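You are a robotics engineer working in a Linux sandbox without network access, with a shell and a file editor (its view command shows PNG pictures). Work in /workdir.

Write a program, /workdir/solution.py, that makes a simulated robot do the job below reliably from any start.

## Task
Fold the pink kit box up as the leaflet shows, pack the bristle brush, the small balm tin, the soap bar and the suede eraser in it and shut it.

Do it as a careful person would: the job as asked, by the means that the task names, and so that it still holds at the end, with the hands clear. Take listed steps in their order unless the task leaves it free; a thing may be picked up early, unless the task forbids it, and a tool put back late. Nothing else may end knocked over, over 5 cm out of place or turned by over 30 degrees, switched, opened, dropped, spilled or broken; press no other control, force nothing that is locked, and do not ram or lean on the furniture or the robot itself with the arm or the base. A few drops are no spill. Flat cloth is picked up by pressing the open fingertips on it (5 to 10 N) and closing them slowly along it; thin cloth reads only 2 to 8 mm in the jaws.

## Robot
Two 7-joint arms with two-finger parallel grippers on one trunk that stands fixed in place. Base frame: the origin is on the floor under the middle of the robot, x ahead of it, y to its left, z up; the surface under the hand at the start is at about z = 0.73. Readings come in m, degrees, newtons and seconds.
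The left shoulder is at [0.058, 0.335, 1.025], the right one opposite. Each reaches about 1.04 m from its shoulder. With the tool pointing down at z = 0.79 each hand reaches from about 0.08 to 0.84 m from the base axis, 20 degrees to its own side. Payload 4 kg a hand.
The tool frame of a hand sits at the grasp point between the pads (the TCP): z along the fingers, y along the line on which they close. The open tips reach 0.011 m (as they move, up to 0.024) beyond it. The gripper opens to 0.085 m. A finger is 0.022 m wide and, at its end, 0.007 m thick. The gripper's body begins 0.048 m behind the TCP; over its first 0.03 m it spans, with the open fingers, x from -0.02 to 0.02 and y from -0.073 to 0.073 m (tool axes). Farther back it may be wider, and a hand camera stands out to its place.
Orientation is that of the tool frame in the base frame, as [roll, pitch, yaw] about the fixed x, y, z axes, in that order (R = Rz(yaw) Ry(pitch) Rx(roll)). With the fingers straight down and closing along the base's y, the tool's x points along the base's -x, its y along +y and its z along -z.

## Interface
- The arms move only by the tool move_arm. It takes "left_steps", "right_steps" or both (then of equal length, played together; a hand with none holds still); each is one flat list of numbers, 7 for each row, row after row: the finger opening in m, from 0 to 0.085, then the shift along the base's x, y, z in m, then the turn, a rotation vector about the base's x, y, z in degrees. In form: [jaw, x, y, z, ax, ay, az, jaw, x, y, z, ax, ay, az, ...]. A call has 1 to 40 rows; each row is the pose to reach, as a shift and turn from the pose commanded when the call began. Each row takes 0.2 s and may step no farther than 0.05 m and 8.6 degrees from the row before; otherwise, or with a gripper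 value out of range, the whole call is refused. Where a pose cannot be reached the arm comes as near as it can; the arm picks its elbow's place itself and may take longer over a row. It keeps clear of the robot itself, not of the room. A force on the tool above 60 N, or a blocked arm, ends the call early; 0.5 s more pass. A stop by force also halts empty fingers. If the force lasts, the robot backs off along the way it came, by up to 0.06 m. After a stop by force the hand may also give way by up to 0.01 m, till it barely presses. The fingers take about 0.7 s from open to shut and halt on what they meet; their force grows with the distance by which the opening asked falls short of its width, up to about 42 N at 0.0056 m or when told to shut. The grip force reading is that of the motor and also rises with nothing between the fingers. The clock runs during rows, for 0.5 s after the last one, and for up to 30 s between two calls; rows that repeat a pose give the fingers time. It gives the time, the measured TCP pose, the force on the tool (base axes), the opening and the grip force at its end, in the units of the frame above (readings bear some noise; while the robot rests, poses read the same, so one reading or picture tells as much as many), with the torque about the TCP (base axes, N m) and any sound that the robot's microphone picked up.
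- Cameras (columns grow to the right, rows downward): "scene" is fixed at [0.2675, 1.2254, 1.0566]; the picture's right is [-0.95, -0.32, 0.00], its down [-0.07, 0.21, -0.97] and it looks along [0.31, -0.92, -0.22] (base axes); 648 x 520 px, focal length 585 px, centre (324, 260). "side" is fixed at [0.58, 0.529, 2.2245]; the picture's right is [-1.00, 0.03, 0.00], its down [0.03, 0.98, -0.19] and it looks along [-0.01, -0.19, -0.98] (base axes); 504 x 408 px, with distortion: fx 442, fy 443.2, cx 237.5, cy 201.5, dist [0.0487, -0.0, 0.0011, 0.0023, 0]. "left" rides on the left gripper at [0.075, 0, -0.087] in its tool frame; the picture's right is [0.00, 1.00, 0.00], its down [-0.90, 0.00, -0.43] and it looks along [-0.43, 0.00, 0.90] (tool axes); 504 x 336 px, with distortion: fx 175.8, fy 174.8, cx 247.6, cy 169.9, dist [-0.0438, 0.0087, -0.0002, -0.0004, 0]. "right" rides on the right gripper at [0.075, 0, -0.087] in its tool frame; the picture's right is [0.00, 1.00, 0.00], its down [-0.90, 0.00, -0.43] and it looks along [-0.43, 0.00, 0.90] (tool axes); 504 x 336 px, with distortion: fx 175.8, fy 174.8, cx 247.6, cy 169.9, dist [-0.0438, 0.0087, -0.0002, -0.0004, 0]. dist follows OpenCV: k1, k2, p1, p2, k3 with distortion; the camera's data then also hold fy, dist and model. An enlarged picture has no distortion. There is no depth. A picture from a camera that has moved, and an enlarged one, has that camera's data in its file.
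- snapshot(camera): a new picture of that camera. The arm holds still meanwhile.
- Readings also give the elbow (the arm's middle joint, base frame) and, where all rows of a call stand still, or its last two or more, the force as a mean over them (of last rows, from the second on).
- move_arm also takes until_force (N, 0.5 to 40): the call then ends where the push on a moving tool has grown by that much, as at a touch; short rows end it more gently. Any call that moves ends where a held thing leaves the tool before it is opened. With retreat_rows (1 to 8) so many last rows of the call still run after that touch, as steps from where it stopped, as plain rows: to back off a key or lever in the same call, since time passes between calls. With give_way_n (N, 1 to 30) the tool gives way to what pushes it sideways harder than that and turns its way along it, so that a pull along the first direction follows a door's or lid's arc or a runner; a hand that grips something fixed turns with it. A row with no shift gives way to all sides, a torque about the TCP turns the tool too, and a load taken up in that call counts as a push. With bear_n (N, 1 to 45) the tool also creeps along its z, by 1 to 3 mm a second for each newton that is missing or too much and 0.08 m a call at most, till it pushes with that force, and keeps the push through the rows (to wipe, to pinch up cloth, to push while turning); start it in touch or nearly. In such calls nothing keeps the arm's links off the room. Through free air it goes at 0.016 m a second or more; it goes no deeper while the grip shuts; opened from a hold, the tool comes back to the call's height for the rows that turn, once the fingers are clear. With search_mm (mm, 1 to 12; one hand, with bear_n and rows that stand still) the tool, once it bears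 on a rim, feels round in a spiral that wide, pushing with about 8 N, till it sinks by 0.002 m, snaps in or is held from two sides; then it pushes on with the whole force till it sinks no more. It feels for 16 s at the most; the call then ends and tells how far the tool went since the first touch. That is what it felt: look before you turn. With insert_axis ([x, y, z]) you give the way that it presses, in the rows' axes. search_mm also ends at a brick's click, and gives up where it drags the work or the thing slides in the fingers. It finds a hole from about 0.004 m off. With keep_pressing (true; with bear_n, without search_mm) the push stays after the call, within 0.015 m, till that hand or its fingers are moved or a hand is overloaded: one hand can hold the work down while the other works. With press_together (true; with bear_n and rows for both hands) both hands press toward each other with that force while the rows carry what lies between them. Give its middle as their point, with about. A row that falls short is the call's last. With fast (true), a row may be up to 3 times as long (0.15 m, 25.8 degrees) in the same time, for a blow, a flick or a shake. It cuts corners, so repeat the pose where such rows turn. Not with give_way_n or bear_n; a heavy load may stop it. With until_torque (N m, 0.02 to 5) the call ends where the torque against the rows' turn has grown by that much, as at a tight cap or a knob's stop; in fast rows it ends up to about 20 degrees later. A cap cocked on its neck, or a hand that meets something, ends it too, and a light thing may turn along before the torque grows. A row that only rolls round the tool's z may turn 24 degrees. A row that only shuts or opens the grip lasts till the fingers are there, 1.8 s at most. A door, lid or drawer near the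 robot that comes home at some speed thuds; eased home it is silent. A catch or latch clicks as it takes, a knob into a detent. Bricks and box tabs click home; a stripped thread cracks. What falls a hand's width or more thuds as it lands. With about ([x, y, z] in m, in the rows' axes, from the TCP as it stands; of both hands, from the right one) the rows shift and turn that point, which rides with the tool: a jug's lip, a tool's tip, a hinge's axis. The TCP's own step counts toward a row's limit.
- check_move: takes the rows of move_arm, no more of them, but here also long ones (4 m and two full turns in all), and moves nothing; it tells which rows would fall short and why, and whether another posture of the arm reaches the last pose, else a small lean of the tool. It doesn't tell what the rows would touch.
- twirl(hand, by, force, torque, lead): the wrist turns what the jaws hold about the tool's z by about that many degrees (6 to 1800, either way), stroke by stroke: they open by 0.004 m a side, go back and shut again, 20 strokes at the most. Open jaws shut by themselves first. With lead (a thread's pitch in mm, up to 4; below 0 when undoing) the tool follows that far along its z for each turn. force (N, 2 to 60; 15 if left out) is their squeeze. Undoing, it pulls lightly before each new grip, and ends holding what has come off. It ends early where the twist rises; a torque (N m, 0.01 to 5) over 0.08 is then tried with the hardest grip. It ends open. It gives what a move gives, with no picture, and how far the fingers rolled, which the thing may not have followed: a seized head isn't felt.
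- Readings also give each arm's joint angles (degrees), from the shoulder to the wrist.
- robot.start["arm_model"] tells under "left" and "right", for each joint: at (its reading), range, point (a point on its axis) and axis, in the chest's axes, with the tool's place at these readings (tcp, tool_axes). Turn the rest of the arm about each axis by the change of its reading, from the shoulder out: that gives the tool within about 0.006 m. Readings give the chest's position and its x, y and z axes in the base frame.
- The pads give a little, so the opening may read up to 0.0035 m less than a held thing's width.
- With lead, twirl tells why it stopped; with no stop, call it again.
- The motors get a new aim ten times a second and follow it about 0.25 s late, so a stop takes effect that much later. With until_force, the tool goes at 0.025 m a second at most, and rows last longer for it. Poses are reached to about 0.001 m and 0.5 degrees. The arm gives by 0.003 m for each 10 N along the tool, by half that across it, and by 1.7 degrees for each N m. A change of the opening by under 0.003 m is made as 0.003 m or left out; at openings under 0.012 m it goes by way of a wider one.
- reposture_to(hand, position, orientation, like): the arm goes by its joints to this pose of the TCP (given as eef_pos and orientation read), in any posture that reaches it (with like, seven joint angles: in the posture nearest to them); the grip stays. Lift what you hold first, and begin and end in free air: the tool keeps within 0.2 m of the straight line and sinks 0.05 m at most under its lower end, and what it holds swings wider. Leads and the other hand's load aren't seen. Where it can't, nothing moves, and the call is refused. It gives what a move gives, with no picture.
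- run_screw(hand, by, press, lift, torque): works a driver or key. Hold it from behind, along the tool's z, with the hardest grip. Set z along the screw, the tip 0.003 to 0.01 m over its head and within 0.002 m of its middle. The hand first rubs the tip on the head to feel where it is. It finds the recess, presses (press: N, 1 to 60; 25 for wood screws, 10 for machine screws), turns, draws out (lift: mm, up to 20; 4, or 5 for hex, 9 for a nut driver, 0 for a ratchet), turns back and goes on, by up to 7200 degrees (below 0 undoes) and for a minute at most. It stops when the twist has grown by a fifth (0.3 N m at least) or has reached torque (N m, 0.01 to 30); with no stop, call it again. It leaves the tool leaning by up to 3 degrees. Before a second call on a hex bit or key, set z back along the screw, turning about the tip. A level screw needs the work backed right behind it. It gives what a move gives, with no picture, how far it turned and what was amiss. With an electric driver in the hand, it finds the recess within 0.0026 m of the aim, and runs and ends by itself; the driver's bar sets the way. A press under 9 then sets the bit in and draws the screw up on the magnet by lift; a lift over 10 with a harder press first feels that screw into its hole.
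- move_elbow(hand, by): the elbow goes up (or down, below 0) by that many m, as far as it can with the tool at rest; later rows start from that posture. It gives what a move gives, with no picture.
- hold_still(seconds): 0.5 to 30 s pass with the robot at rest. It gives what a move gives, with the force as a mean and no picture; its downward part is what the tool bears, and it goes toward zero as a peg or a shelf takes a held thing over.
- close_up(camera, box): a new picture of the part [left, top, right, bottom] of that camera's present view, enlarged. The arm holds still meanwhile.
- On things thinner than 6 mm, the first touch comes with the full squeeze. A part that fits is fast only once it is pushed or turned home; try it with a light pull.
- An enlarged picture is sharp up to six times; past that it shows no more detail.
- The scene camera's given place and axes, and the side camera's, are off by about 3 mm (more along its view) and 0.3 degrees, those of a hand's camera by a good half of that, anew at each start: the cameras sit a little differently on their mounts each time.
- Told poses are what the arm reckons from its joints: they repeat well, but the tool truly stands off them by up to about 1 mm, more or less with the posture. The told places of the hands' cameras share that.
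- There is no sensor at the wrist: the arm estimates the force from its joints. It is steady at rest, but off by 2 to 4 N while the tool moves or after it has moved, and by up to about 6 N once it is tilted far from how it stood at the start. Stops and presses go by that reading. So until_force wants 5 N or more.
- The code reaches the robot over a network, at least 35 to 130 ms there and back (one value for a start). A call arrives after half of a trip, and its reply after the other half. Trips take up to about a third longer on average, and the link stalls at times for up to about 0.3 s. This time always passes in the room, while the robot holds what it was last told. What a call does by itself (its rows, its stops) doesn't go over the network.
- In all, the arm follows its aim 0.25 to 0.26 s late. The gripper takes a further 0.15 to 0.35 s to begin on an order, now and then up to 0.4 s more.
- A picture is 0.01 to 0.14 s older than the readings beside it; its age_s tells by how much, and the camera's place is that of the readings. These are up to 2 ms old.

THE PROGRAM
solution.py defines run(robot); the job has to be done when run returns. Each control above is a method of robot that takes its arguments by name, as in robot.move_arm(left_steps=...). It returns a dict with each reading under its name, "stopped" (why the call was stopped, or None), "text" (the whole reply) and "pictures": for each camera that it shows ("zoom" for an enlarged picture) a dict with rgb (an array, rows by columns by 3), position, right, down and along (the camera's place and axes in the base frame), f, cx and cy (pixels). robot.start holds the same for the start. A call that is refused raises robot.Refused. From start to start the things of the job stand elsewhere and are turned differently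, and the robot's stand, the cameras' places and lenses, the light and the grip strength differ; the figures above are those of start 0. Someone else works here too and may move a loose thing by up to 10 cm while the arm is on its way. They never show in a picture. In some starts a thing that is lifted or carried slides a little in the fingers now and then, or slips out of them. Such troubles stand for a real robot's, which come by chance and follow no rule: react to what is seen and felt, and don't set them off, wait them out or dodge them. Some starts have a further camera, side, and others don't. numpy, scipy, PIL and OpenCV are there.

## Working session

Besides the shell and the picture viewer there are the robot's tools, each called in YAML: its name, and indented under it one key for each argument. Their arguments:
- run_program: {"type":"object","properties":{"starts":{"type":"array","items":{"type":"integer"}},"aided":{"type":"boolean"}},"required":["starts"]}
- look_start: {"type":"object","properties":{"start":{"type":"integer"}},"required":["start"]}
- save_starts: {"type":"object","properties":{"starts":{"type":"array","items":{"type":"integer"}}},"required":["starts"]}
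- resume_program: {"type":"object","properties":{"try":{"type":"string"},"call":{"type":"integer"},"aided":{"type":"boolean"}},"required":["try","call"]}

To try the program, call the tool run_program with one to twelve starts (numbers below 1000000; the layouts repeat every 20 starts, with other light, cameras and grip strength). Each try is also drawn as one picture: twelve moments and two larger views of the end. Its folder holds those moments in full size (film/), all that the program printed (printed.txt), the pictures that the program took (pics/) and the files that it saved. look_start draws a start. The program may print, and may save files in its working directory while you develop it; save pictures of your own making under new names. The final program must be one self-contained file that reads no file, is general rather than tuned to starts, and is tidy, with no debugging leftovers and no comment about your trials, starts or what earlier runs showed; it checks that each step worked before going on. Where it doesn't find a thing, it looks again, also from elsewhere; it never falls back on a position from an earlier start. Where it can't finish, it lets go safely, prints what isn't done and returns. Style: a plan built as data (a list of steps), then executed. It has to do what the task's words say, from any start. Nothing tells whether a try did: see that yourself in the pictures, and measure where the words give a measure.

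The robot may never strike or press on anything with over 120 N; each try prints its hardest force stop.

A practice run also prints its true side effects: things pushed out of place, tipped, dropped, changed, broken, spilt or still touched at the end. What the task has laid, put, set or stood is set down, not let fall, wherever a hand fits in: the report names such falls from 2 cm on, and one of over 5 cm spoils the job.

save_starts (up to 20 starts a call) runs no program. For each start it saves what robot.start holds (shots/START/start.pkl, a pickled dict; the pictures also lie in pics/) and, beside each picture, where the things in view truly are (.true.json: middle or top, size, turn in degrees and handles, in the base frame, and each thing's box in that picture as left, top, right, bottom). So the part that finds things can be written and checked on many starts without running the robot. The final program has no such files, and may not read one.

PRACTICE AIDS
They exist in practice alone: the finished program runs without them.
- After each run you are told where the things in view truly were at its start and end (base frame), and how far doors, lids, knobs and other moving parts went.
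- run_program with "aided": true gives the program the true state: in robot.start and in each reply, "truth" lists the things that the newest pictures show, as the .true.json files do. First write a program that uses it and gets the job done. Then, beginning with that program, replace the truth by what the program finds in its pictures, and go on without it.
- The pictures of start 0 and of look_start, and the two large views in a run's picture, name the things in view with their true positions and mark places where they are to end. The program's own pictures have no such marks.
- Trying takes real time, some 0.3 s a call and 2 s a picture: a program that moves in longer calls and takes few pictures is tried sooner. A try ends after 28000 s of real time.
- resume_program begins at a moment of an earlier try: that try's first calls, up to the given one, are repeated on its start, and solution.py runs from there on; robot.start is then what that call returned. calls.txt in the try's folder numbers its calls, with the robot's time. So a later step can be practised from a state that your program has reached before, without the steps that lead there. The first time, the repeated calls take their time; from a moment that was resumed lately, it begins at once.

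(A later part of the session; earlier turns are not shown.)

```bash
cd /workdir && cat src/b_job.py | sed -n 420,790p
```

```text
        self.go("left", [far(x + 0.011, z - bite, 0.05)] + [held(angles, 0.05) for angles in bends], step=0.015)
        show(self, 'lift', 'left')  #dev
        self.go("left", [held(bends[-1], jaw) for jaw in (0.04, 0.03, 0.02, 0.01, 0, 0, 0)])
        show(self, f'pinch w={self.arms.width("left")}', 'both')  #dev
        if not self.arms.holds("left"):
            raise Failed("the lid's edge is not in the fingers")
        arc = [raised(held((wall, lid, 90 - wall - lid), 0), 0.002)
               for wall, lid in ((25, 20), (40, 10), (55, 0), (70, 0), (82, 0), (90, 6), (90, 16))]
        self.go("left", arc, step=0.02)
        self.arms.call("snapshot", camera="scene"); show(self, 'arc', 'both')  #dev
        self.go("left", arc[::-1], step=0.025)
        self.go("left", [held((30, 10, 20), 0.05)] * 3 + [far(0.275, 0.2, 0.05)])
        self.let_go("right")

    def tip_back(self, hand, hold):
        """Press the lid onto the table, along the arc of the spot where it is to be held: it backs the next fold."""
        box = self.box
        r = box.local(*hold[:2])[0] - HALF_X
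        arc = [hold + np.r_[box.axes @ (r * cos(a) - r, 0, r * sin(a) + 0.008), 0, 0, 0, 0]
               for a in np.linspace(box.angle["back wall"] + 8, 0, 6)]
        self.travel({hand: arc[0]}, 0.17)
        self.go(hand, arc[1:], step=0.015)
        show(self, 'laid', hand)  #dev
        return arc[::-1]

    def fold_wing(self, hand):
        """Crease a wing against the lid, which the other hand holds flat on the table."""
        hold = self.side_holder(hand, 0.2, 0.035)
        way_up = self.tip_back(OTHER[hand], hold)
        self.flip(hand, hand + " wing", vec(0.2, SIGN[hand] * 0.087), 90 * SIGN[hand], 0.041, hold, 98)
        self.go(hand, [at_height(self.arms.aim[hand], 0.2)])
        self.go(OTHER[hand], way_up, step=0.02)

    def fold_flap(self):
        """Crease the flap right over, so that it springs back to square."""
        hold = self.lid_holder(0.17)
        way_up = self.tip_back("right", hold)
        self.flip("left", "flap", vec(0.27, 0), 0, FLAP, hold, 186)
        self.go("left", [at_height(self.arms.aim["left"], 0.2)])
        self.go("right", way_up, step=0.02)

    # ---- packing

    def check_goods(self, *names):
        """See which of these goods lie in their places. One on end may seem to from one side, but not from two."""
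        box, (hand, away) = self.box, self.packer(self.box.place[1])
        self.travel({hand: box.pose((-0.075, 0, 0.13), 0), **away}, 0.16)
        views = [self.view(hand, self.table[hand]), *self.views]

        def in_place(name):
            found = [self.sight.find(view, name, box.point(0, 0, CARD), 0.1) for view in views]
            log(name, [(f'{f.fault:.2f}', round(f.length * 1000), ((box.local(*f.place) - GOODS[name].spot) * 1000).round()) if f is not UNSEEN else None for f in found], name in TRUTH and ((box.local(*TRUTH[name]['centre'][:2]) - GOODS[name].spot) * 1000).round())  #dev
            votes = [lies(name, seen) and np.all(abs(box.local(*seen.place) - GOODS[name].spot) < (0.012, 0.009))
                     for seen in found if seen is not UNSEEN]
            return 2 * sum(votes) > len(votes)

        self.packed = [name for name in names if in_place(name)]
        return [f"the {name} is not in its place" for name in names if name not in self.packed]

    def packer(self, y):
        """The hand that packs a good which lies at this y, and the travel goal of the other hand."""
        hand = "left" if max(self.box.place[1], y) > 0.23 else "right"
        return hand, self.parked(OTHER[hand])

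    def floor(self, place):
        """The highest point that a good at this place may stand on."""
        return vec(*place, TABLE + (CARD if self.box.contains(place) else BOARD))

    def sightings(self, name):
        """Look for a good beside the box and in it, from one place after another. Doubtful sightings come last."""
        doubtful = []
        for x, y, heading in LOOKOUTS:
            q = self.box.pose((x, y, 0.15), heading)
            hand, away = self.packer(q[1])
            self.travel({hand: q, **away}, 0.16)
            seen = self.sight.find(self.view(hand, self.table[hand]), name, vec(*q[:2], TABLE + BOARD), 0.22)
            record(self, 'seek', name, seen)  #dev
            if seen.fault < FLAT:
                yield seen
            elif seen is not UNSEEN and np.all(abs(self.box.local(*seen.place) - NEARBY[0]) < NEARBY[1]):
                doubtful.append(seen)
        yield from sorted(doubtful, key=lambda seen: seen.fault)

    def follow(self, name, seen):
        """Hover over a good till it is seen to stay straight under the camera.

        Returns the hand, the sighting and the rims of the other goods, or None if the good is not there.
        """
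        hand, away = self.packer(seen.place[1])
        known = seen if is_round(name) and not lies(name, seen) else UNSEEN  # a tin on edge shows only from aside
        for _ in range(4):
            heading, floor, seen = 0 if is_round(name) else along(seen.yaw), self.floor(seen.place), known
            for aside in np.roll((0, 0.05), self.attempt):  # a highlight may hide a colour from one place
                spot = floor + turn((0, 0, 1), heading) @ (-0.075, aside, 0.13)
                self.travel({hand: pose(spot, heading, jaw=0.085), **away})
                view = self.view(hand, self.table[hand])
                found = self.sight.find(view, name, floor, 0.14)
                record(self, 'hover', name, found)  #dev
                if not aside or lies(name, found):
                    seen = surest([seen, found])
                if seen.fault < FLAT and lies(name, seen):
                    break
            if seen is UNSEEN or np.linalg.norm(seen.place - floor[:2]) > (0.14 if seen.fault < FLAT else 0.06):
                return None
            if np.linalg.norm(seen.place - floor[:2]) < 0.008:
                apart = [name] if self.box.contains(seen.place) else [name, *self.packed]
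                return hand, seen, self.sight.rims(view, [other for other in GOODS if other not in apart], floor)
        return None

    def approach(self, name, seen, others):
        """The heading with which the fingers best pass the walls and the other goods, and the opening to spare."""
        width = GOODS[name].size[1]

        def spare(heading):
            jaw = width + 0.024
            for points, half_width, thickness in ((others, 0.013, 0.014), (self.box.walls(), 0.021, 0.02)):
                ahead, aside = abs((points - seen.place) @ turn((0, 0, 1), heading)[:2, :2]).T
                jaw = np.min(2 * (aside[ahead < half_width] - thickness), initial=jaw)
            return jaw - width

        if is_round(name) and lies(name, seen):
            headings = [self.box.place[2] - a for a in (0, 30, -30, 60, 90, -60)]
        else:
            headings = [along(seen.yaw + a) for a in ((0, 90) if seen.length < 1.5 * width else (0,))]
        heading = max(headings, key=spare)
        log('   approach', name, [(round(h), round(spare(h) * 1000)) for h in headings])  #dev
        return heading, spare(heading)

    def drag_clear(self, hand, name, seen, heading, others):
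        """Drag a good by its top, away from what lies too close beside it for a finger."""
        arms, obstacles = self.arms, np.r_[others, self.box.walls()]
        top = lambda z: pose(self.floor(seen.place) + (0, 0, GOODS[name].size[2] + z), heading)
        way = max(0.022 * toward(np.arange(0, 360, 30)).T, key=lambda way: cdist([seen.place + way], obstacles).min())
        self.go(hand, [top(z) for z in (0.08, 0.08, 0.08, 0.03)])
        if self.go(hand, [top(-0.015)], step=0.005, until_force=6):
            self.press(hand, arms.aim[hand], 6)
            show(self, f'drag {way*1000}', hand)  #dev
            self.go(hand, [arms.aim[hand] + np.r_[way, np.zeros(5)]], step=0.004)
            show(self, 'dragged', hand)  #dev
        self.let_go(hand)

    def grip(self, hand, name, seen, heading, spare):
        """Close the fingers on a good, whichever way up it lies. Tells whether they got down to its foot."""
        arms, floor = self.arms, self.floor(seen.place)
        jaw = GOODS[name].size[1] + np.clip(spare, 0.008, (0.024, 0.012, 0.008)[self.attempt % 3])
        self.go(hand, [pose(floor + (0, 0, z), heading, jaw=jaw) for z in (0.1, 0.065 if seen.fault < FLAT else 0.1)])
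        self.go(hand, [pose(vec(*seen.place, TABLE - 0.003), heading, jaw=jaw)], step=0.005, until_force=6)
        height = arms.measured(hand)[2] - TABLE - tip_reach(jaw)
        show(self, f'touch {height*1000:.1f}', hand)  #dev
        if height > 0.04:
            raise Failed(f"a finger met something at the {name}")
        for width in GOODS[name].size[1:]:
            q = pose(vec(*seen.place, TABLE + height + 0.003), heading, jaw=width)
            self.go(hand, [q] + [opened(q, width - SQUEEZE)] * 3)
            show(self, f'grip {name} w={arms.width(hand)*1000:.1f} g={arms.state[hand+"_grip_force"]}', hand)  #dev
            if arms.holds(hand):
                break
        if not arms.holds(hand):
            raise Failed(f"the {name} is not in the fingers")
        self.load = hand
        if not -0.005 < arms.width(hand) - width < 0.002:
            raise Failed(f"the fingers hold something other than just the {name}")
        return height < BOARD + 0.005

    def holding(self, hand, spot, heading, z):
        """The pose with the fingertips over a spot and the grip as it is."""
        jaw = self.arms.aim[hand][6]
        return opened(self.box.pose((*spot, z), heading, jaw=jaw + SQUEEZE), jaw)

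    def carry(self, hand, name, others):
        """Take a good over its spot in the box. Where the way is free, it stays low up to the wall."""
        box, good, q = self.box, GOODS[name], self.arms.aim[hand]
        over = lambda spot, z: self.holding(hand, spot, good.heading, z)
        start, lane, path = box.local(*q[:2]), -0.16 - 0.02 * abs(cos(good.heading)), [over(good.spot, 0.07)]
        if start[1] < lane:
            corners = [start, (start[0], lane), (good.spot[0], lane)]
            track = [box.point(x, y, 0)[:2] for x, y in np.linspace(corners[:2], corners[1:], 20).reshape(-1, 2)]
            low = 0.019 if cdist(track, others).min(initial=1) > 0.046 else 0.046
            log('   carry', low, round(cdist(track, others).min(initial=1) * 1000))  #dev
            path = [over(corners[1], low), over(corners[2], low), over(corners[2], 0.07), *path]
        self.go(hand, [at_height(q, path[0][2] - TABLE), *path], step=0.045)

    def has_slid(self, hand, name):
        """Look whether one end of a good sticks out too far from the fingers."""
        q = self.arms.aim[hand]
        seen = self.sight.find(self.view(hand, self.table[hand]), name, q[:3] - (0, 0, tip_reach(q[6]) + 0.003), 0.1)
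        record(self, 'held', name, seen)  #dev
        return seen is not UNSEEN and (abs((seen.place - q[:2]) @ toward(q[3])) + seen.length / 2
                                       > GOODS[name].patch[0] / 2 + 0.012)

    def set_down(self, hand, spot, heading, highest):
        """Lower a good till it touches and let go, unless that happens too high up. Tells whether it was let go."""
        arms, q = self.arms, self.holding(hand, spot, heading, 0.002)
        self.go(hand, [q], step=0.005, until_force=6)
        show(self, 'down', hand)  #dev
        if not arms.holds(hand):
            raise Failed("it slipped out of the fingers")
        if arms.measured(hand)[2] > q[2] + highest:
            return False
        self.load, q = None, opened(arms.aim[hand], q[6] + SQUEEZE + 0.009)
        self.go(hand, [q, q, q, at_height(q, 0.12)])
        return True

    def lay_aside(self, hand):
        """Set a good down beside the box and, should it stand on end or on edge, tip it onto its broad face."""
        (x, y), heading = ASIDE, -90 if self.arms.width(hand) < 0.023 else 0
        self.travel({hand: self.holding(hand, ASIDE, heading, 0.1)})
        self.set_down(hand, ASIDE, heading, 0.12)
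        self.travel({hand: self.box.pose((x + 0.05, y, 0.034), 0)}, 0.1)
        self.go(hand, [self.box.pose((x - 0.008, y, 0.034), 0)], step=0.012)

    def pack_one(self, name, dragged=False):
        found = next(filter(None, (self.follow(name, seen) for seen in self.sightings(name))), None)
        if not found:
            raise Failed(f"the {name} is nowhere to be seen")
        hand, seen, others = found
        heading, spare = self.approach(name, seen, others)
        if spare < 0.012 and lies(name, seen) and not dragged:
            self.drag_clear(hand, name, seen, heading, others)
            self.look({})
            return self.pack_one(name, dragged=True)
        if self.grip(hand, name, seen, heading, spare) and lies(name, seen):
            self.carry(hand, name, others)
            slid = self.attempt < 2 and self.has_slid(hand, name)  # one that lies on its side always seems so
            if not slid and self.set_down(hand, GOODS[name].spot, GOODS[name].heading, 0.016):
                return
        self.lay_aside(hand)
        raise Failed("it did not lie well in the fingers and has been laid down beside the box")

    def pack(self, *names):
        """Pack those of these goods that are not in place. One that slips is taken up again, wherever it fell."""
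        for name in [name for name in names if name not in self.packed]:
            try:
                self.pack_one(name)
            except Failed as reason:
                print(f"pack the {name}: {reason}")
                self.back_off()
                self.look({})
                self.pack_one(name)

    # ---- shutting

    def straddle(self, hand, lid, depth, lift=0.0):
        """One fingertip lies on the lid, the other beside its wing, `depth` inside the wing's upright place."""
        s, jaw, slope = SIGN[hand], 0.066, 90 - lid
        ahead = np.interp(lid, (41, 62), (0.08, 0.094))
        x, z = HALF_X - ahead, 0.05 + (ahead * sin(slope) + CARD / 2) / cos(slope)
        return self.box.pose((x + 0.011, s * (0.0885 - depth), z - jaw * sin(35) + lift), 0, (0, 35 * s), jaw,
                             (0, -s * jaw / 2, 0))

    def shoehorn(self, x, z):
        lean = (-23, -np.clip(100 * (self.box.place[1] - 0.13), 0, 14))
        return self.box.pose((x, -0.04, z), 180, lean, spot=(-0.011, 0, 0))

    def hold_front(self):
        """Lay the right fingers on the front wall: they hold the tray and lead the lid's flap in like a shoehorn."""
        self.travel({"right": self.shoehorn(-0.095, 0.067)})
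        self.go("right", [self.shoehorn(-0.059, 0.067)], step=0.02)
        self.press("right", self.shoehorn(-0.059, 0.061), 15)
        show(self, 'guide', 'right')  #dev

    def lower_lid(self):
        """Swing the lid over; both hands then squeeze its wings in and lower them between the sides."""
        box = self.box
        self.travel(self.parked("left"))
        self.hold_front()
        self.travel({"left": self.behind_lid(min(28, box.angle["back wall"])) + vec(0.008, 0, 0, 0, 0, 0, 0)}, 0.22)
        self.go("left", [self.behind_lid(a) for a in (32, 40, 50, 60, 70, 80, 90)]
                + [self.behind_lid(90, a) for a in (10, 20, 30, 38, 44, 41)], step=0.025)
        show(self, 'up', 'both')  #dev
        self.let_go("right")
        self.go("right", [box.pose((-0.1, -0.16, 0.1), 90, (0, -25)), self.straddle("right", 41, -0.075, 0.01),
                          self.straddle("right", 41, -0.035, 0.006), self.straddle("right", 41, -0.035)])
        self.go("left", [raised(self.arms.aim["left"], 0.02), self.straddle("left", 41, -0.035, 0.04),
                         self.straddle("left", 41, -0.035)])
        for stage in ((41, 0), (41, 0.006), (48, 0.006), (54, 0.006), (54, -0.015), (54, -0.015, 0.04)):
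            self.move({hand: [self.straddle(hand, *stage)] for hand in HANDS}, step=0.01)
            show(self, f'straddle {stage}', 'both')  #dev

    def shut_lid(self):
        """Push the lid down, its flap sliding along the right fingers into the box, and press it home."""
        on_lid = lambda a: self.behind_lid(90, a, 0.095)
        self.hold_front()
        self.travel({"left": on_lid(55)}, 0.16)
        for a in (64, 69, 74, 79):
            if self.go("left", [on_lid(a)], step=0.015, until_force=15):
                break
            show(self, f'lid {a}', 'both')  #dev
        self.go("right", [self.shoehorn(-0.085, 0.07), self.box.pose((-0.11, -0.1, 0.1), 180, (-5, -15))])
        for a in (84, 88, 92, 95):
            if self.go("left", [on_lid(a)], step=0.015, until_force=15):
                break
        show(self, f'lid {a}', 'left')  #dev
        self.let_go("left", 0.1)


# ---------------------------------------------------------------- the plan

# Afterwards the card has to rest at `folds`, {panel: (least, usual, most angle)}; `check` tells what else is amiss.
Step = namedtuple("Step", "what action arguments folds check", defaults=((), {}, None))
LEANING, SQUARE, EAR, WING, TUCKED = (48, 70, 100), (80, 89, 100), (80, 90, 112), (33, 46, 75), (42, 87, 120)
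OPEN = {"back wall": (14, 29, 60), "lid": (-15, 8, 30)}
SHUT = {"back wall": (84, 90, 100), "lid": (86, 92, 105), "flap": (65, 91, 125)}

PLAN = [
    *[Step(f"raise the {hand} side", Job.raise_side, (hand,), {f"{hand} side": LEANING}) for hand in HANDS[::-1]],
    *[Step(f"fold the {hand} ears in", Job.fold_ears, (hand,),
           {f"{hand} front ear": EAR, f"{hand} back ear": EAR, f"{hand} side": LEANING}) for hand in HANDS[::-1]],
    Step("lift the front wall", Job.lift_front, (), {"front wall": (20, 35, 95), "inner wall": (-5, 22, 70)}),
    Step("roll the front wall over the ears and lock it", Job.lock_front, (),
         {"front wall": SQUARE, "wall top": (65, 90, 115), "inner wall": (65, 90, 115),
          "left side": SQUARE, "right side": SQUARE}),
    Step("draw the tray near", Job.draw_near, (), {"front wall": SQUARE}, Job.check_near),
    Step("tuck the back ears in", Job.tuck_back_ears, (), {"left back ear": EAR, "right back ear": EAR}),
    Step("lift the lid's far edge", Job.lift_lid_edge, (), {"flap": (17, 27, 70)}),
    Step("raise the back wall", Job.raise_back, (), {**OPEN, "back wall": (22, 31, 60), "flap": (-10, 12, 60)}),
    *[Step(f"fold the lid's {hand} wing", Job.fold_wing, (hand,), {f"{hand} wing": WING, **OPEN})
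      for hand in HANDS[::-1]],
    Step("fold the lid's flap", Job.fold_flap, (), {"flap": (78, 91, 115), **OPEN}),
    *[Step(f"pack the {name}", Job.pack, [*GOODS][:n], check=Job.check_goods) for n, name in enumerate(GOODS, 1)],
    Step("lower the lid with its wings inside", Job.lower_lid, (),
         {"back wall": (72, 85, 100), "lid": (50, 64, 100), "left wing": TUCKED, "right wing": TUCKED}),
    Step("shut the lid with its flap tucked in", Job.shut_lid, (), SHUT),
    Step("press the front wall home", Job.press_home, (), {"front wall": SQUARE, **SHUT}),
]
ATTEMPTS = 4


def carry_out(job, step):
    """Do a step and look at the outcome; do it again till the outcome is right."""
    for job.attempt in range(ATTEMPTS):
        try:
            step.action(job, *step.arguments)
        except Failed as reason:
            print(f"{step.what}: {reason}")
            job.back_off()
        job.look({name: usual for name, (_, usual, _) in step.folds.items()})
        record(job, step.action.__name__, *step.arguments[-1:])  #dev
        amiss = [f"the {name} stands at {job.box.angle[name]:.0f} degrees"
                 for name, (least, _, most) in step.folds.items() if not least <= job.box.angle[name] <= most]
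        if step.check:
            amiss += step.check(job, *step.arguments)
        if not amiss:
            return
        print(f"{step.what}: {', '.join(amiss)}")
        if job.box.place[0] < job.berth - 0.035:
            raise Failed("the box has slid too near the table's edge to try again")
    raise Failed(", ".join(amiss))


def run(robot):
    job, left = Job(robot), list(PLAN)
    try:
        left = begin(job, left)  #dev
        if job.box is None:  #dev
          job.find_blank()
        record(job, 'flat'); keep(job, left)  #dev
        while left:
            carry_out(job, left[0])
            left.pop(0)
            if keep(job, left): return  #dev
        print("The box is folded, packed and shut.")
    except (Failed, robot.Refused) as reason:
        job.back_off()
        print(f"Stopped: {reason}. Not done: {'; '.join(step.what for step in left)}.")
```

```bash
cd /workdir && cat src/a_rig.py src/dev.py x_mix.py
```

```text
"""Fold the pink kit box, pack the four goods in it and shut it.

The hands' cameras find the box by matching a model of its folded outline, and the goods by their colour and size.
PLAN lists the steps, each with what has to be seen afterwards; a step is done again till that is so.
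"""
import re
from collections import namedtuple

import cv2
import numpy as np
from scipy.signal import fftconvolve
from scipy.spatial.distance import cdist
from scipy.spatial.transform import Rotation as Rot

HANDS = ("left", "right")
SIGN = {"left": 1, "right": -1}
OTHER = {"left": "right", "right": "left"}
DOWN = np.diag([1.0, -1.0, -1.0])
SHOULDER, ARM, WRIST = (0.058, 0.335, 1.025), (0.27, 0.722), 0.31
# The joint angles for a look at the box: with the elbows this far out, the arms keep clear of each other.
POSTURE = {"left": (-5, 27, -9, 89, -13, 65, -87), "right": (29, 38, -7, 69, -9, 65, -121)}


class Failed(Exception):
    """A step could not be carried out."""


def vec(*values):
    return np.array(values, float)


def sin(degrees):
    return np.sin(np.radians(degrees))


def cos(degrees):
    return np.cos(np.radians(degrees))


def turn(axis, degrees):
    return Rot.from_rotvec(np.asarray(axis, float) * degrees, degrees=True).as_matrix()


def tool_axes(heading, lean):
    """Tool pointing down, its camera toward `heading`, its body leaning by (toward x, toward y) degrees."""
    return turn((-lean[1], lean[0], 0), 1) @ turn((0, 0, 1), heading) @ DOWN


def tip_reach(jaw):
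    """How far the fingertips reach beyond the TCP at this opening."""
    return np.sqrt(0.0575 ** 2 - (jaw / 2 - 0.0055) ** 2) - 0.033


def pose(point, heading, lean=(0, 0), jaw=0.0, spot=(0, 0, 0)):
    """The pose [x, y, z, heading, lean x, lean y, jaw] that brings a spot of the fingertips to a point."""
    tcp = point - tool_axes(heading, lean) @ (np.asarray(spot, float) + (0, 0, tip_reach(jaw)))
    return np.r_[tcp, heading, lean, jaw]


def within_reach(hand, q):
    """The pose, leaned about the fingertips so that the wrist is neither too near the shoulder nor too far off."""
    shoulder = vec(*SHOULDER) * (1, SIGN[hand], 1)
    tip = q[:3] + tool_axes(q[3], q[4:6])[:, 2] * tip_reach(q[6])
    for _ in range(3):
        way = shoulder - q[:3] + WRIST * tool_axes(q[3], q[4:6])[:, 2]
        lack = np.linalg.norm(way) - np.clip(np.linalg.norm(way), *ARM)
        if lack:
            q = pose(tip, q[3], q[4:6] + np.degrees(lack / WRIST) * way[:2] / np.linalg.norm(way[:2]), q[6])
    return q


class Arms:
    """Moves the hands through absolute poses and keeps track of what was last commanded."""

    def __init__(self, robot):
        self.robot, self.state = robot, robot.start
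        self.aim, self.clicks = {}, 0
        for hand in HANDS:
            wound = self.joints(hand)[6] * np.sign(self.state["arm_model"][hand]["axis"][6][2])
            self.aim[hand] = self.measured(hand, wound)

    def call(self, name, **arguments):
        reply = getattr(self.robot, name)(**arguments)
        if "left_eef_pos" in reply:
            self.state = reply
        self.clicks += sum(line.count("click") for line in reply["text"].splitlines() if "heard:" in line)
        return reply

    def measured(self, hand, near=None):
        near = self.aim[hand][3] if near is None else near
        axes = Rot.from_euler("xyz", self.state[hand + "_orientation"], degrees=True).as_matrix()
        up = -axes[:, 2]
        lean = up[:2] / max(np.hypot(*up[:2]), 1e-9) * np.degrees(np.arctan2(np.hypot(*up[:2]), up[2]))
        ahead = turn((lean[1], -lean[0], 0), 1) @ axes[:, 0]
        heading = near + (np.degrees(np.arctan2(ahead[1], ahead[0])) - near + 180) % 360 - 180
        return np.r_[self.state[hand + "_eef_pos"], heading, lean, np.clip(self.width(hand), 0, 0.085)]

    def joints(self, hand):
        return self.state[hand + "_joint angles"]

    def take_bearings(self):
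        """Over the box: bring back an elbow that has strayed, and go on from where a hand is if it has given way."""
        for hand in HANDS:
            if abs(self.joints(hand)[2] - POSTURE[hand][2]) > 16:
                self.reposture(hand, self.aim[hand])
            elif np.linalg.norm((self.measured(hand) - self.aim[hand])[:3]) > 0.002:
                log('   RESYNC', hand, (self.measured(hand) - self.aim[hand])[:3] * 1000)  #dev
                self.aim[hand] = np.r_[self.measured(hand)[:6], self.aim[hand][6]]

    def flipped(self, hand):
        """Whether shoulder or wrist is bent the other way than in the usual posture; the arm then can't turn as far."""
        return any(self.joints(hand)[k] * POSTURE[hand][k] < 0 for k in (1, 5))

    def reposture(self, hand, q):
        """Go to a pose by the joints, into the usual posture."""
        q = within_reach(hand, q)
        orientation = Rot.from_matrix(tool_axes(q[3], q[4:6])).as_euler("xyz", degrees=True)
        self.call("reposture_to", hand=hand, position=q[:3].tolist(), orientation=orientation.tolist(),
                  like=list(POSTURE[hand]))
        log('   REPOSTURE', hand, self.joints(hand), (self.measured(hand, q[3]) - q)[:6] * (1000, 1000, 1000, 1, 1, 1))  #dev
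        self.aim[hand] = np.r_[self.measured(hand, q[3])[:6], self.aim[hand][6]]

    def width(self, hand):
        return self.state[hand + "_gripper_width"]

    def holds(self, hand):
        """Whether something keeps the fingers from closing as far as they were told."""
        return self.width(hand) > self.aim[hand][6] + 0.0015 and self.state[hand + "_grip_force"] > 6

    def force(self, hand):
        return np.array(self.state[hand + "_contact_force"])

    def rows(self, paths, step):
        """Poses, row by row, that lead through {hand: [pose, ...]} in steps of at most `step` m."""
        rows, last = [], self.aim
        for k in range(max(map(len, paths.values()), default=0)):
            goal = {hand: within_reach(hand, path[min(k, len(path) - 1)]) for hand, path in paths.items()}
            gaps = [goal[hand] - last[hand] for hand in paths]
            count = max(max(np.linalg.norm(d[:3]) / step, (abs(d[3]) + np.hypot(*d[4:6])) / 8.2) for d in gaps)
            shares = np.linspace(0, 1, max(1, int(np.ceil(count - 1e-6))) + 1)[1:]
            rows += [{hand: last[hand] + share * gap for hand, gap in zip(paths, gaps)} for share in shares]
            last = goal
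        return rows

    def move(self, paths, step=0.04, carrying=False, **options):
        """Run {hand: [pose, ...]}. Returns why it ended early, or None.

        Card that slips off the fingers also stops the robot; unless a thing is carried, the move then goes on.
        """
        rows, slips = self.rows(paths, step), 0
        while rows:
            part, rows = rows[:40], rows[40:]
            steps = {hand + "_steps": self.steps(hand, [row[hand] for row in part]) for hand in part[0]}
            reply = self.call("move_arm", **steps, **options)
            stopped = reply["stopped"] or ("out of reach" if "out of reach" in reply["text"] else None)
            before = dict(self.aim)
            self.aim.update(part[-1])
            if not stopped:
                continue
            for hand in HANDS if reply["stopped"] else part[0]:
                halfway = (before[hand][3] + self.aim[hand][3]) / 2
                self.aim[hand] = np.r_[self.measured(hand, halfway)[:6], self.aim[hand][6]]
            slips += 1
            if carrying or slips > 8 or "left the tool" not in stopped:
                return stopped
            row = re.search(r"row (\d+)", stopped)
            left = part[min(int(row.group(1)), len(part)) - 1 if row else -1:] + rows
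            rows = self.rows({hand: [row.get(hand, before[hand]) for row in left] for hand in HANDS}, step)
        return None

    def steps(self, hand, poses):
        start = self.aim[hand]
        back = tool_axes(start[3], start[4:6]).T
        numbers = []
        for q in poses:
            spin = Rot.from_matrix(tool_axes(q[3], q[4:6]) @ back).as_rotvec(degrees=True)
            numbers += [float(np.clip(q[6], 0, 0.085)), *(q[:3] - start[:3]).tolist(), *spin.tolist()]
        return numbers

# ---------------------------------------------------------------- development helpers
import time, pickle, base64, builtins
np.set_printoptions(precision=1, suppress=True, linewidth=200)
SHORT={'left side':'sL','right side':'sR','left front ear':'feL','right front ear':'feR','left back ear':'beL','right back ear':'beR','front wall':'fw','wall top':'top','inner wall':'in','back wall':'bw','lid':'lid','left wing':'wL','right wing':'wR','flap':'flap'}
TRUTH={}
LOG=open('log.txt','w')
def log(*a): builtins.print(*a,file=LOG,flush=True)
def print(*a): builtins.print(*a); log('   PRINT',*a)
_call=Arms.call
TRACE=[]; NCALL=[0]; PICS={}; JM={h:(999,0,0) for h in HANDS}
def note(r):
    if r.get('truth'): TRUTH['fresh']=set()
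    for t in r.get('truth') or []:
        n=t['name'].replace('pink kit box ','').replace('lid wing','wing').replace('lid flap','flap'); n=SHORT.get(n,n); TRUTH[n]=t; TRUTH['fresh'].add(n)
def call(self,name,**a):
    r=_call(self,name,**a); old=TRUTH.get('fresh',set()); note(r); NCALL[0]+=1
    if name!='snapshot': TRACE.append((NCALL[0],name,a,dict(self.aim),{k:v for k,v in r.items() if k not in ('pictures','truth')}))
    for h in HANDS:
        j=self.state[h+'_joint angles']; JM[h]=(min(JM[h][0],j[5]),max(JM[h][1],abs(j[6])),max(JM[h][2],abs(j[4])))
    if name=='snapshot':
        PICS[a['camera']]=r['pictures'][a['camera']]
        if TRUTH: TRUTH['fresh']|=old
    if r.get('stopped') and 'as much as was asked' not in r['stopped']: log('   STOP',NCALL[0],r['stopped'].replace('stopped in ','')[:90])
    for l in r['text'].split('\n'):
        if name=='move_arm' and l.strip() and not re.match(r'time|left_|right_|chest|left joints|right joints|stopped in|stops so|truth',l): log('   NOTE',NCALL[0],l.replace('approached as far as the arm can','')[:160])
    return r
Arms.call=call
def show(job,tag,hand=None,quiet=False):
    a=job.arms; o=f"[{NCALL[0]}] {tag}: "
    if TRUTH and not quiet:
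        b=TRUTH['pink kit box']; hide=('feL','feR','sL','sR','fw','in') if TRUTH.get('fw',{}).get('now',0)>85 and TRUTH.get('wR',{}).get('now',0)>20 else [k for k in ('feL','feR','beL','beR') if 83<TRUTH.get(k,{}).get('now',0)<94]
        o+=' '.join(f"{k}{'' if k in TRUTH['fresh'] else '?'}={TRUTH[k]['now']:.0f}" for k in SHORT.values() if k in TRUTH and abs(TRUTH[k]['now'])>1.4 and k not in hide)
        o+=f" box {b['centre'][0]*1000:.0f},{b['centre'][1]*1000:.0f},{b['yaw']+90:.0f}"+(f" tilt {b['tilt']}" if b['tilt'] else '')
    for h in ([hand] if hand in HANDS else HANDS if hand else []):
        o+=f" |{h[0]} z{(a.measured(h)[2]-TABLE-tip_reach(a.width(h)))*1000:.0f} e"+','.join(f"{v:.0f}" for v in (a.measured(h)-a.aim[h])[:3]*1000)+' F'+','.join(f"{v:.0f}" for v in a.force(h))
    if tag in ('guide',): o+=' J '+' '.join(h[0]+','.join(f"{a.state[h+'_joint angles'][k]:.0f}" for k in (2,4,5,6)) for h in HANDS)
    log(o)
def true_place():
    b=TRUTH['pink kit box']; F=TRUTH['fresh']; P=[(0,0)]; Q=[b['centre'][:2]]
    flat=lambda *ks: all(k in TRUTH and abs(TRUTH[k]['now'])<2.5 for k in ks)
    for k,p,ok in (('sL',(0,.0915),1),('sR',(0,-.0915),1),('fw',(-.0765,0),1),('bw',(.0765,0),1),('lid',(.126,0),flat('bw')),('flap',(.27,0),flat('bw','lid'))):
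        if ok and k in F: P.append(p); Q.append(TRUTH[k]['pivot'][:2])
    for k in ('lid','flap'):
        if k in F and 'bw' in F and 'lid' in F and not flat('bw'):
            w,l=TRUTH['bw']['now'],TRUTH['lid']['now']
            P.append((.0765+.0495*cos(w)+(.144*cos(w+l) if k=='flap' else 0),0)); Q.append(TRUTH[k]['pivot'][:2])
    P,Q=np.array(P),np.array(Q); p,q=P-P.mean(0),Q-Q.mean(0)
    S=(p*p).sum(); y0=b['yaw']+90
    yaw=np.degrees(np.arctan2((p[:,0]*q[:,1]-p[:,1]*q[:,0]).sum(),(p*q).sum())) if S>0.004 else y0
    w=S/(np.degrees(.0003)**2); yaw=(yaw*w+y0/.09)/(w+1/.09)
    return np.r_[Q.mean(0)-turn((0,0,1),yaw)[:2,:2]@P.mean(0),yaw]
NREC=[0]; LASTANG={}
def record(job,tag,*more):
    NREC[0]+=1; b=job.box; aided='pink kit box' in TRUTH
    pickle.dump(dict(pics=dict(PICS),truth=dict(TRUTH),place=true_place() if aided else b.place,est=(b.place,b.angle),mounts=job.sight.mounts,table=job.table,aim=dict(job.arms.aim),more=[tuple(m) if isinstance(m,Seen) else m for m in more]),open(f'rec_{NREC[0]:02d}_{tag}.pkl','wb')); PICS.clear()
    if tag=='held':
        n,p=more; q=job.arms.aim[job.load]; u=toward(q[3])
        return log(f'[{NCALL[0]}] held {n}','none' if p is UNSEEN else f'slide {(p.place-q[:2])@u*1000:.1f} len {p.length*1000:.0f} f{p.fault:.2f}',f"true {(TRUTH[n]['centre'][:2]-q[:2])@u*1000:.1f} dz {(TRUTH[n]['centre'][2]-q[2])*1000:.1f} tilt {TRUTH[n].get('tilt')} {n in TRUTH['fresh']}" if n in TRUTH else '')
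    if tag in ('seek','hover'):
        n,p=more; o='none' if p is UNSEEN else f'{p.place*1000} yaw {p.yaw:.0f} len {p.length*1000:.0f} f{p.fault:.2f}'
        if p is not UNSEEN and n in TRUTH: o+=f" err {(p.place-TRUTH[n]['centre'][:2])*1000} {(p.yaw-TRUTH[n]['yaw']+90)%180-90:.0f}"
        return log(f'[{NCALL[0]}] {tag} {n}',o)
    o=f"[{NCALL[0]}] == {tag} {' '.join(more)} t={job.arms.state['time']:.0f} {b.place*(1000,1000,1)} m{job.sight.share[0]:.2f} "
    o+=' '.join(f"{SHORT[k]}={v:.0f}"+(f"/{TRUTH[SHORT[k]]['now']:.0f}" if SHORT[k] in TRUTH else '') for k,v in b.angle.items() if v!=LASTANG.get(k,0)); LASTANG.update(b.angle)
    if 'leaflet' in TRUTH['fresh'] if aided else 0: o+=f" LEAF {TRUTH['leaflet']['centre'][:2]}"
    if aided: o+=f" err {(b.place-true_place())*(1000,1000,1)}"
    o+=' J '+' '.join(h[0]+','.join(f'{v:.0f}' for v in JM[h]) for h in HANDS); JM.update({h:(999,0,0) for h in HANDS})
    log(o)
KEPT={}
def keep(job,left):
    KEPT[(round(job.arms.state['time'],1),round(job.arms.state['left_eef_pos'][1],2))]=dict(call=NCALL[0],left=len(left),place=job.box.place,angle=job.box.angle,mounts=job.sight.mounts,table=job.table,aim=dict(job.arms.aim),packed=list(job.packed),berth=job.berth)
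    pickle.dump(KEPT,open('kept.pkl','wb')); pickle.dump(({k:v for k,v in job.arms.robot.start.items() if k not in ('pictures','truth')},TRACE),open('trace.pkl','wb'))
    return len(PLAN)-len(left)>=LAST
_init=Arms.__init__
def init(self,robot):
    robot.start.setdefault('arm_model',{'left':{'axis':[[0,0,-1]]*7},'right':{'axis':[[0,0,1]]*7}}); note(robot.start); _init(self,robot)
Arms.__init__=init
def begin(job,left):
    st=job.arms.state
    if st['time']<0.1: return left
    K=pickle.loads(base64.b64decode(STATES))
    k=K[min(K,key=lambda k:abs(k[0]-st['time'])+50*abs(k[1]-st['left_eef_pos'][1]))]
    job.box=Box(k['place'],k['angle']); job.sight.mounts=k['mounts']; job.table=k['table']; job.packed=k.get('packed',[]); job.berth=k.get('berth',min(.44,k['place'][0]-.078)); LASTANG.update(k['angle'])
    exact=min(abs(k_[0]-st['time']) for k_ in K if K[k_] is k)<0.5; left=left[len(left)-k['left']:]
    job.arms.aim=k['aim'] if exact else {h:np.r_[job.arms.measured(h,k['aim'][h][3])[:6],k['aim'][h][6]] for h in HANDS}
    job.look({} if exact else {n:u for n,(_,u,_) in left[0].folds.items()}); return left
import random
_go=Job.go; DROP=dict(rng=None,seen=set())
_pack_one=Job.pack_one
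def pack_one(self,name,**k):
    DROP['name']=name; return _pack_one(self,name,**k)
Job.pack_one=pack_one
def go(self,hand,path,**o):
    if DROP['rng'] is None: DROP['rng']=random.Random(int(self.arms.state['time']*1000+self.arms.state['left_eef_pos'][0]*1e5))
    R=DROP['rng']
    if self.load and o.get('step')==0.045 and DROP['name'] not in DROP['seen']:
        DROP['seen'].add(DROP['name'])
        if R.random()<0.35:
            rows=self.arms.rows({hand:path},0.005); k=int(len(rows)*R.uniform(0.5,1))
            _go(self,hand,[r[hand] for r in rows[:k]][::-1][::4][::-1],step=.03)
            q=opened(self.arms.aim[hand],self.arms.aim[hand][6]+0.012); self.load=None; _go(self,hand,[q,q,q])
            self.arms.call('snapshot',camera=hand)
            t=TRUTH[DROP['name']]
            log('   DROP',DROP['name'],'at',self.box.local(*q[:2])*1000,'lands',self.box.local(*t['centre'][:2])*1000,t['centre'][2],t['yaw'],t.get('tilt'))
            self.load=hand
            raise Failed('injected drop')
    return _go(self,hand,path,**o)
Job.go=go
_grip=Job.grip
def grip(self,hand,name,seen,heading,spare):
    R=DROP['rng']; o=0
    if name not in DROP['seen'] and R.random()<0.3:
        o=R.choice((-1,1))*R.uniform(.3,.9)*(0.012 if is_round(name) else GOODS[name].size[0]/2); log('   OFFSET',name,round(o*1000))
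    return _grip(self,hand,name,seen._replace(place=seen.place-o*toward(heading)),heading,spare)
Job.grip=grip
```

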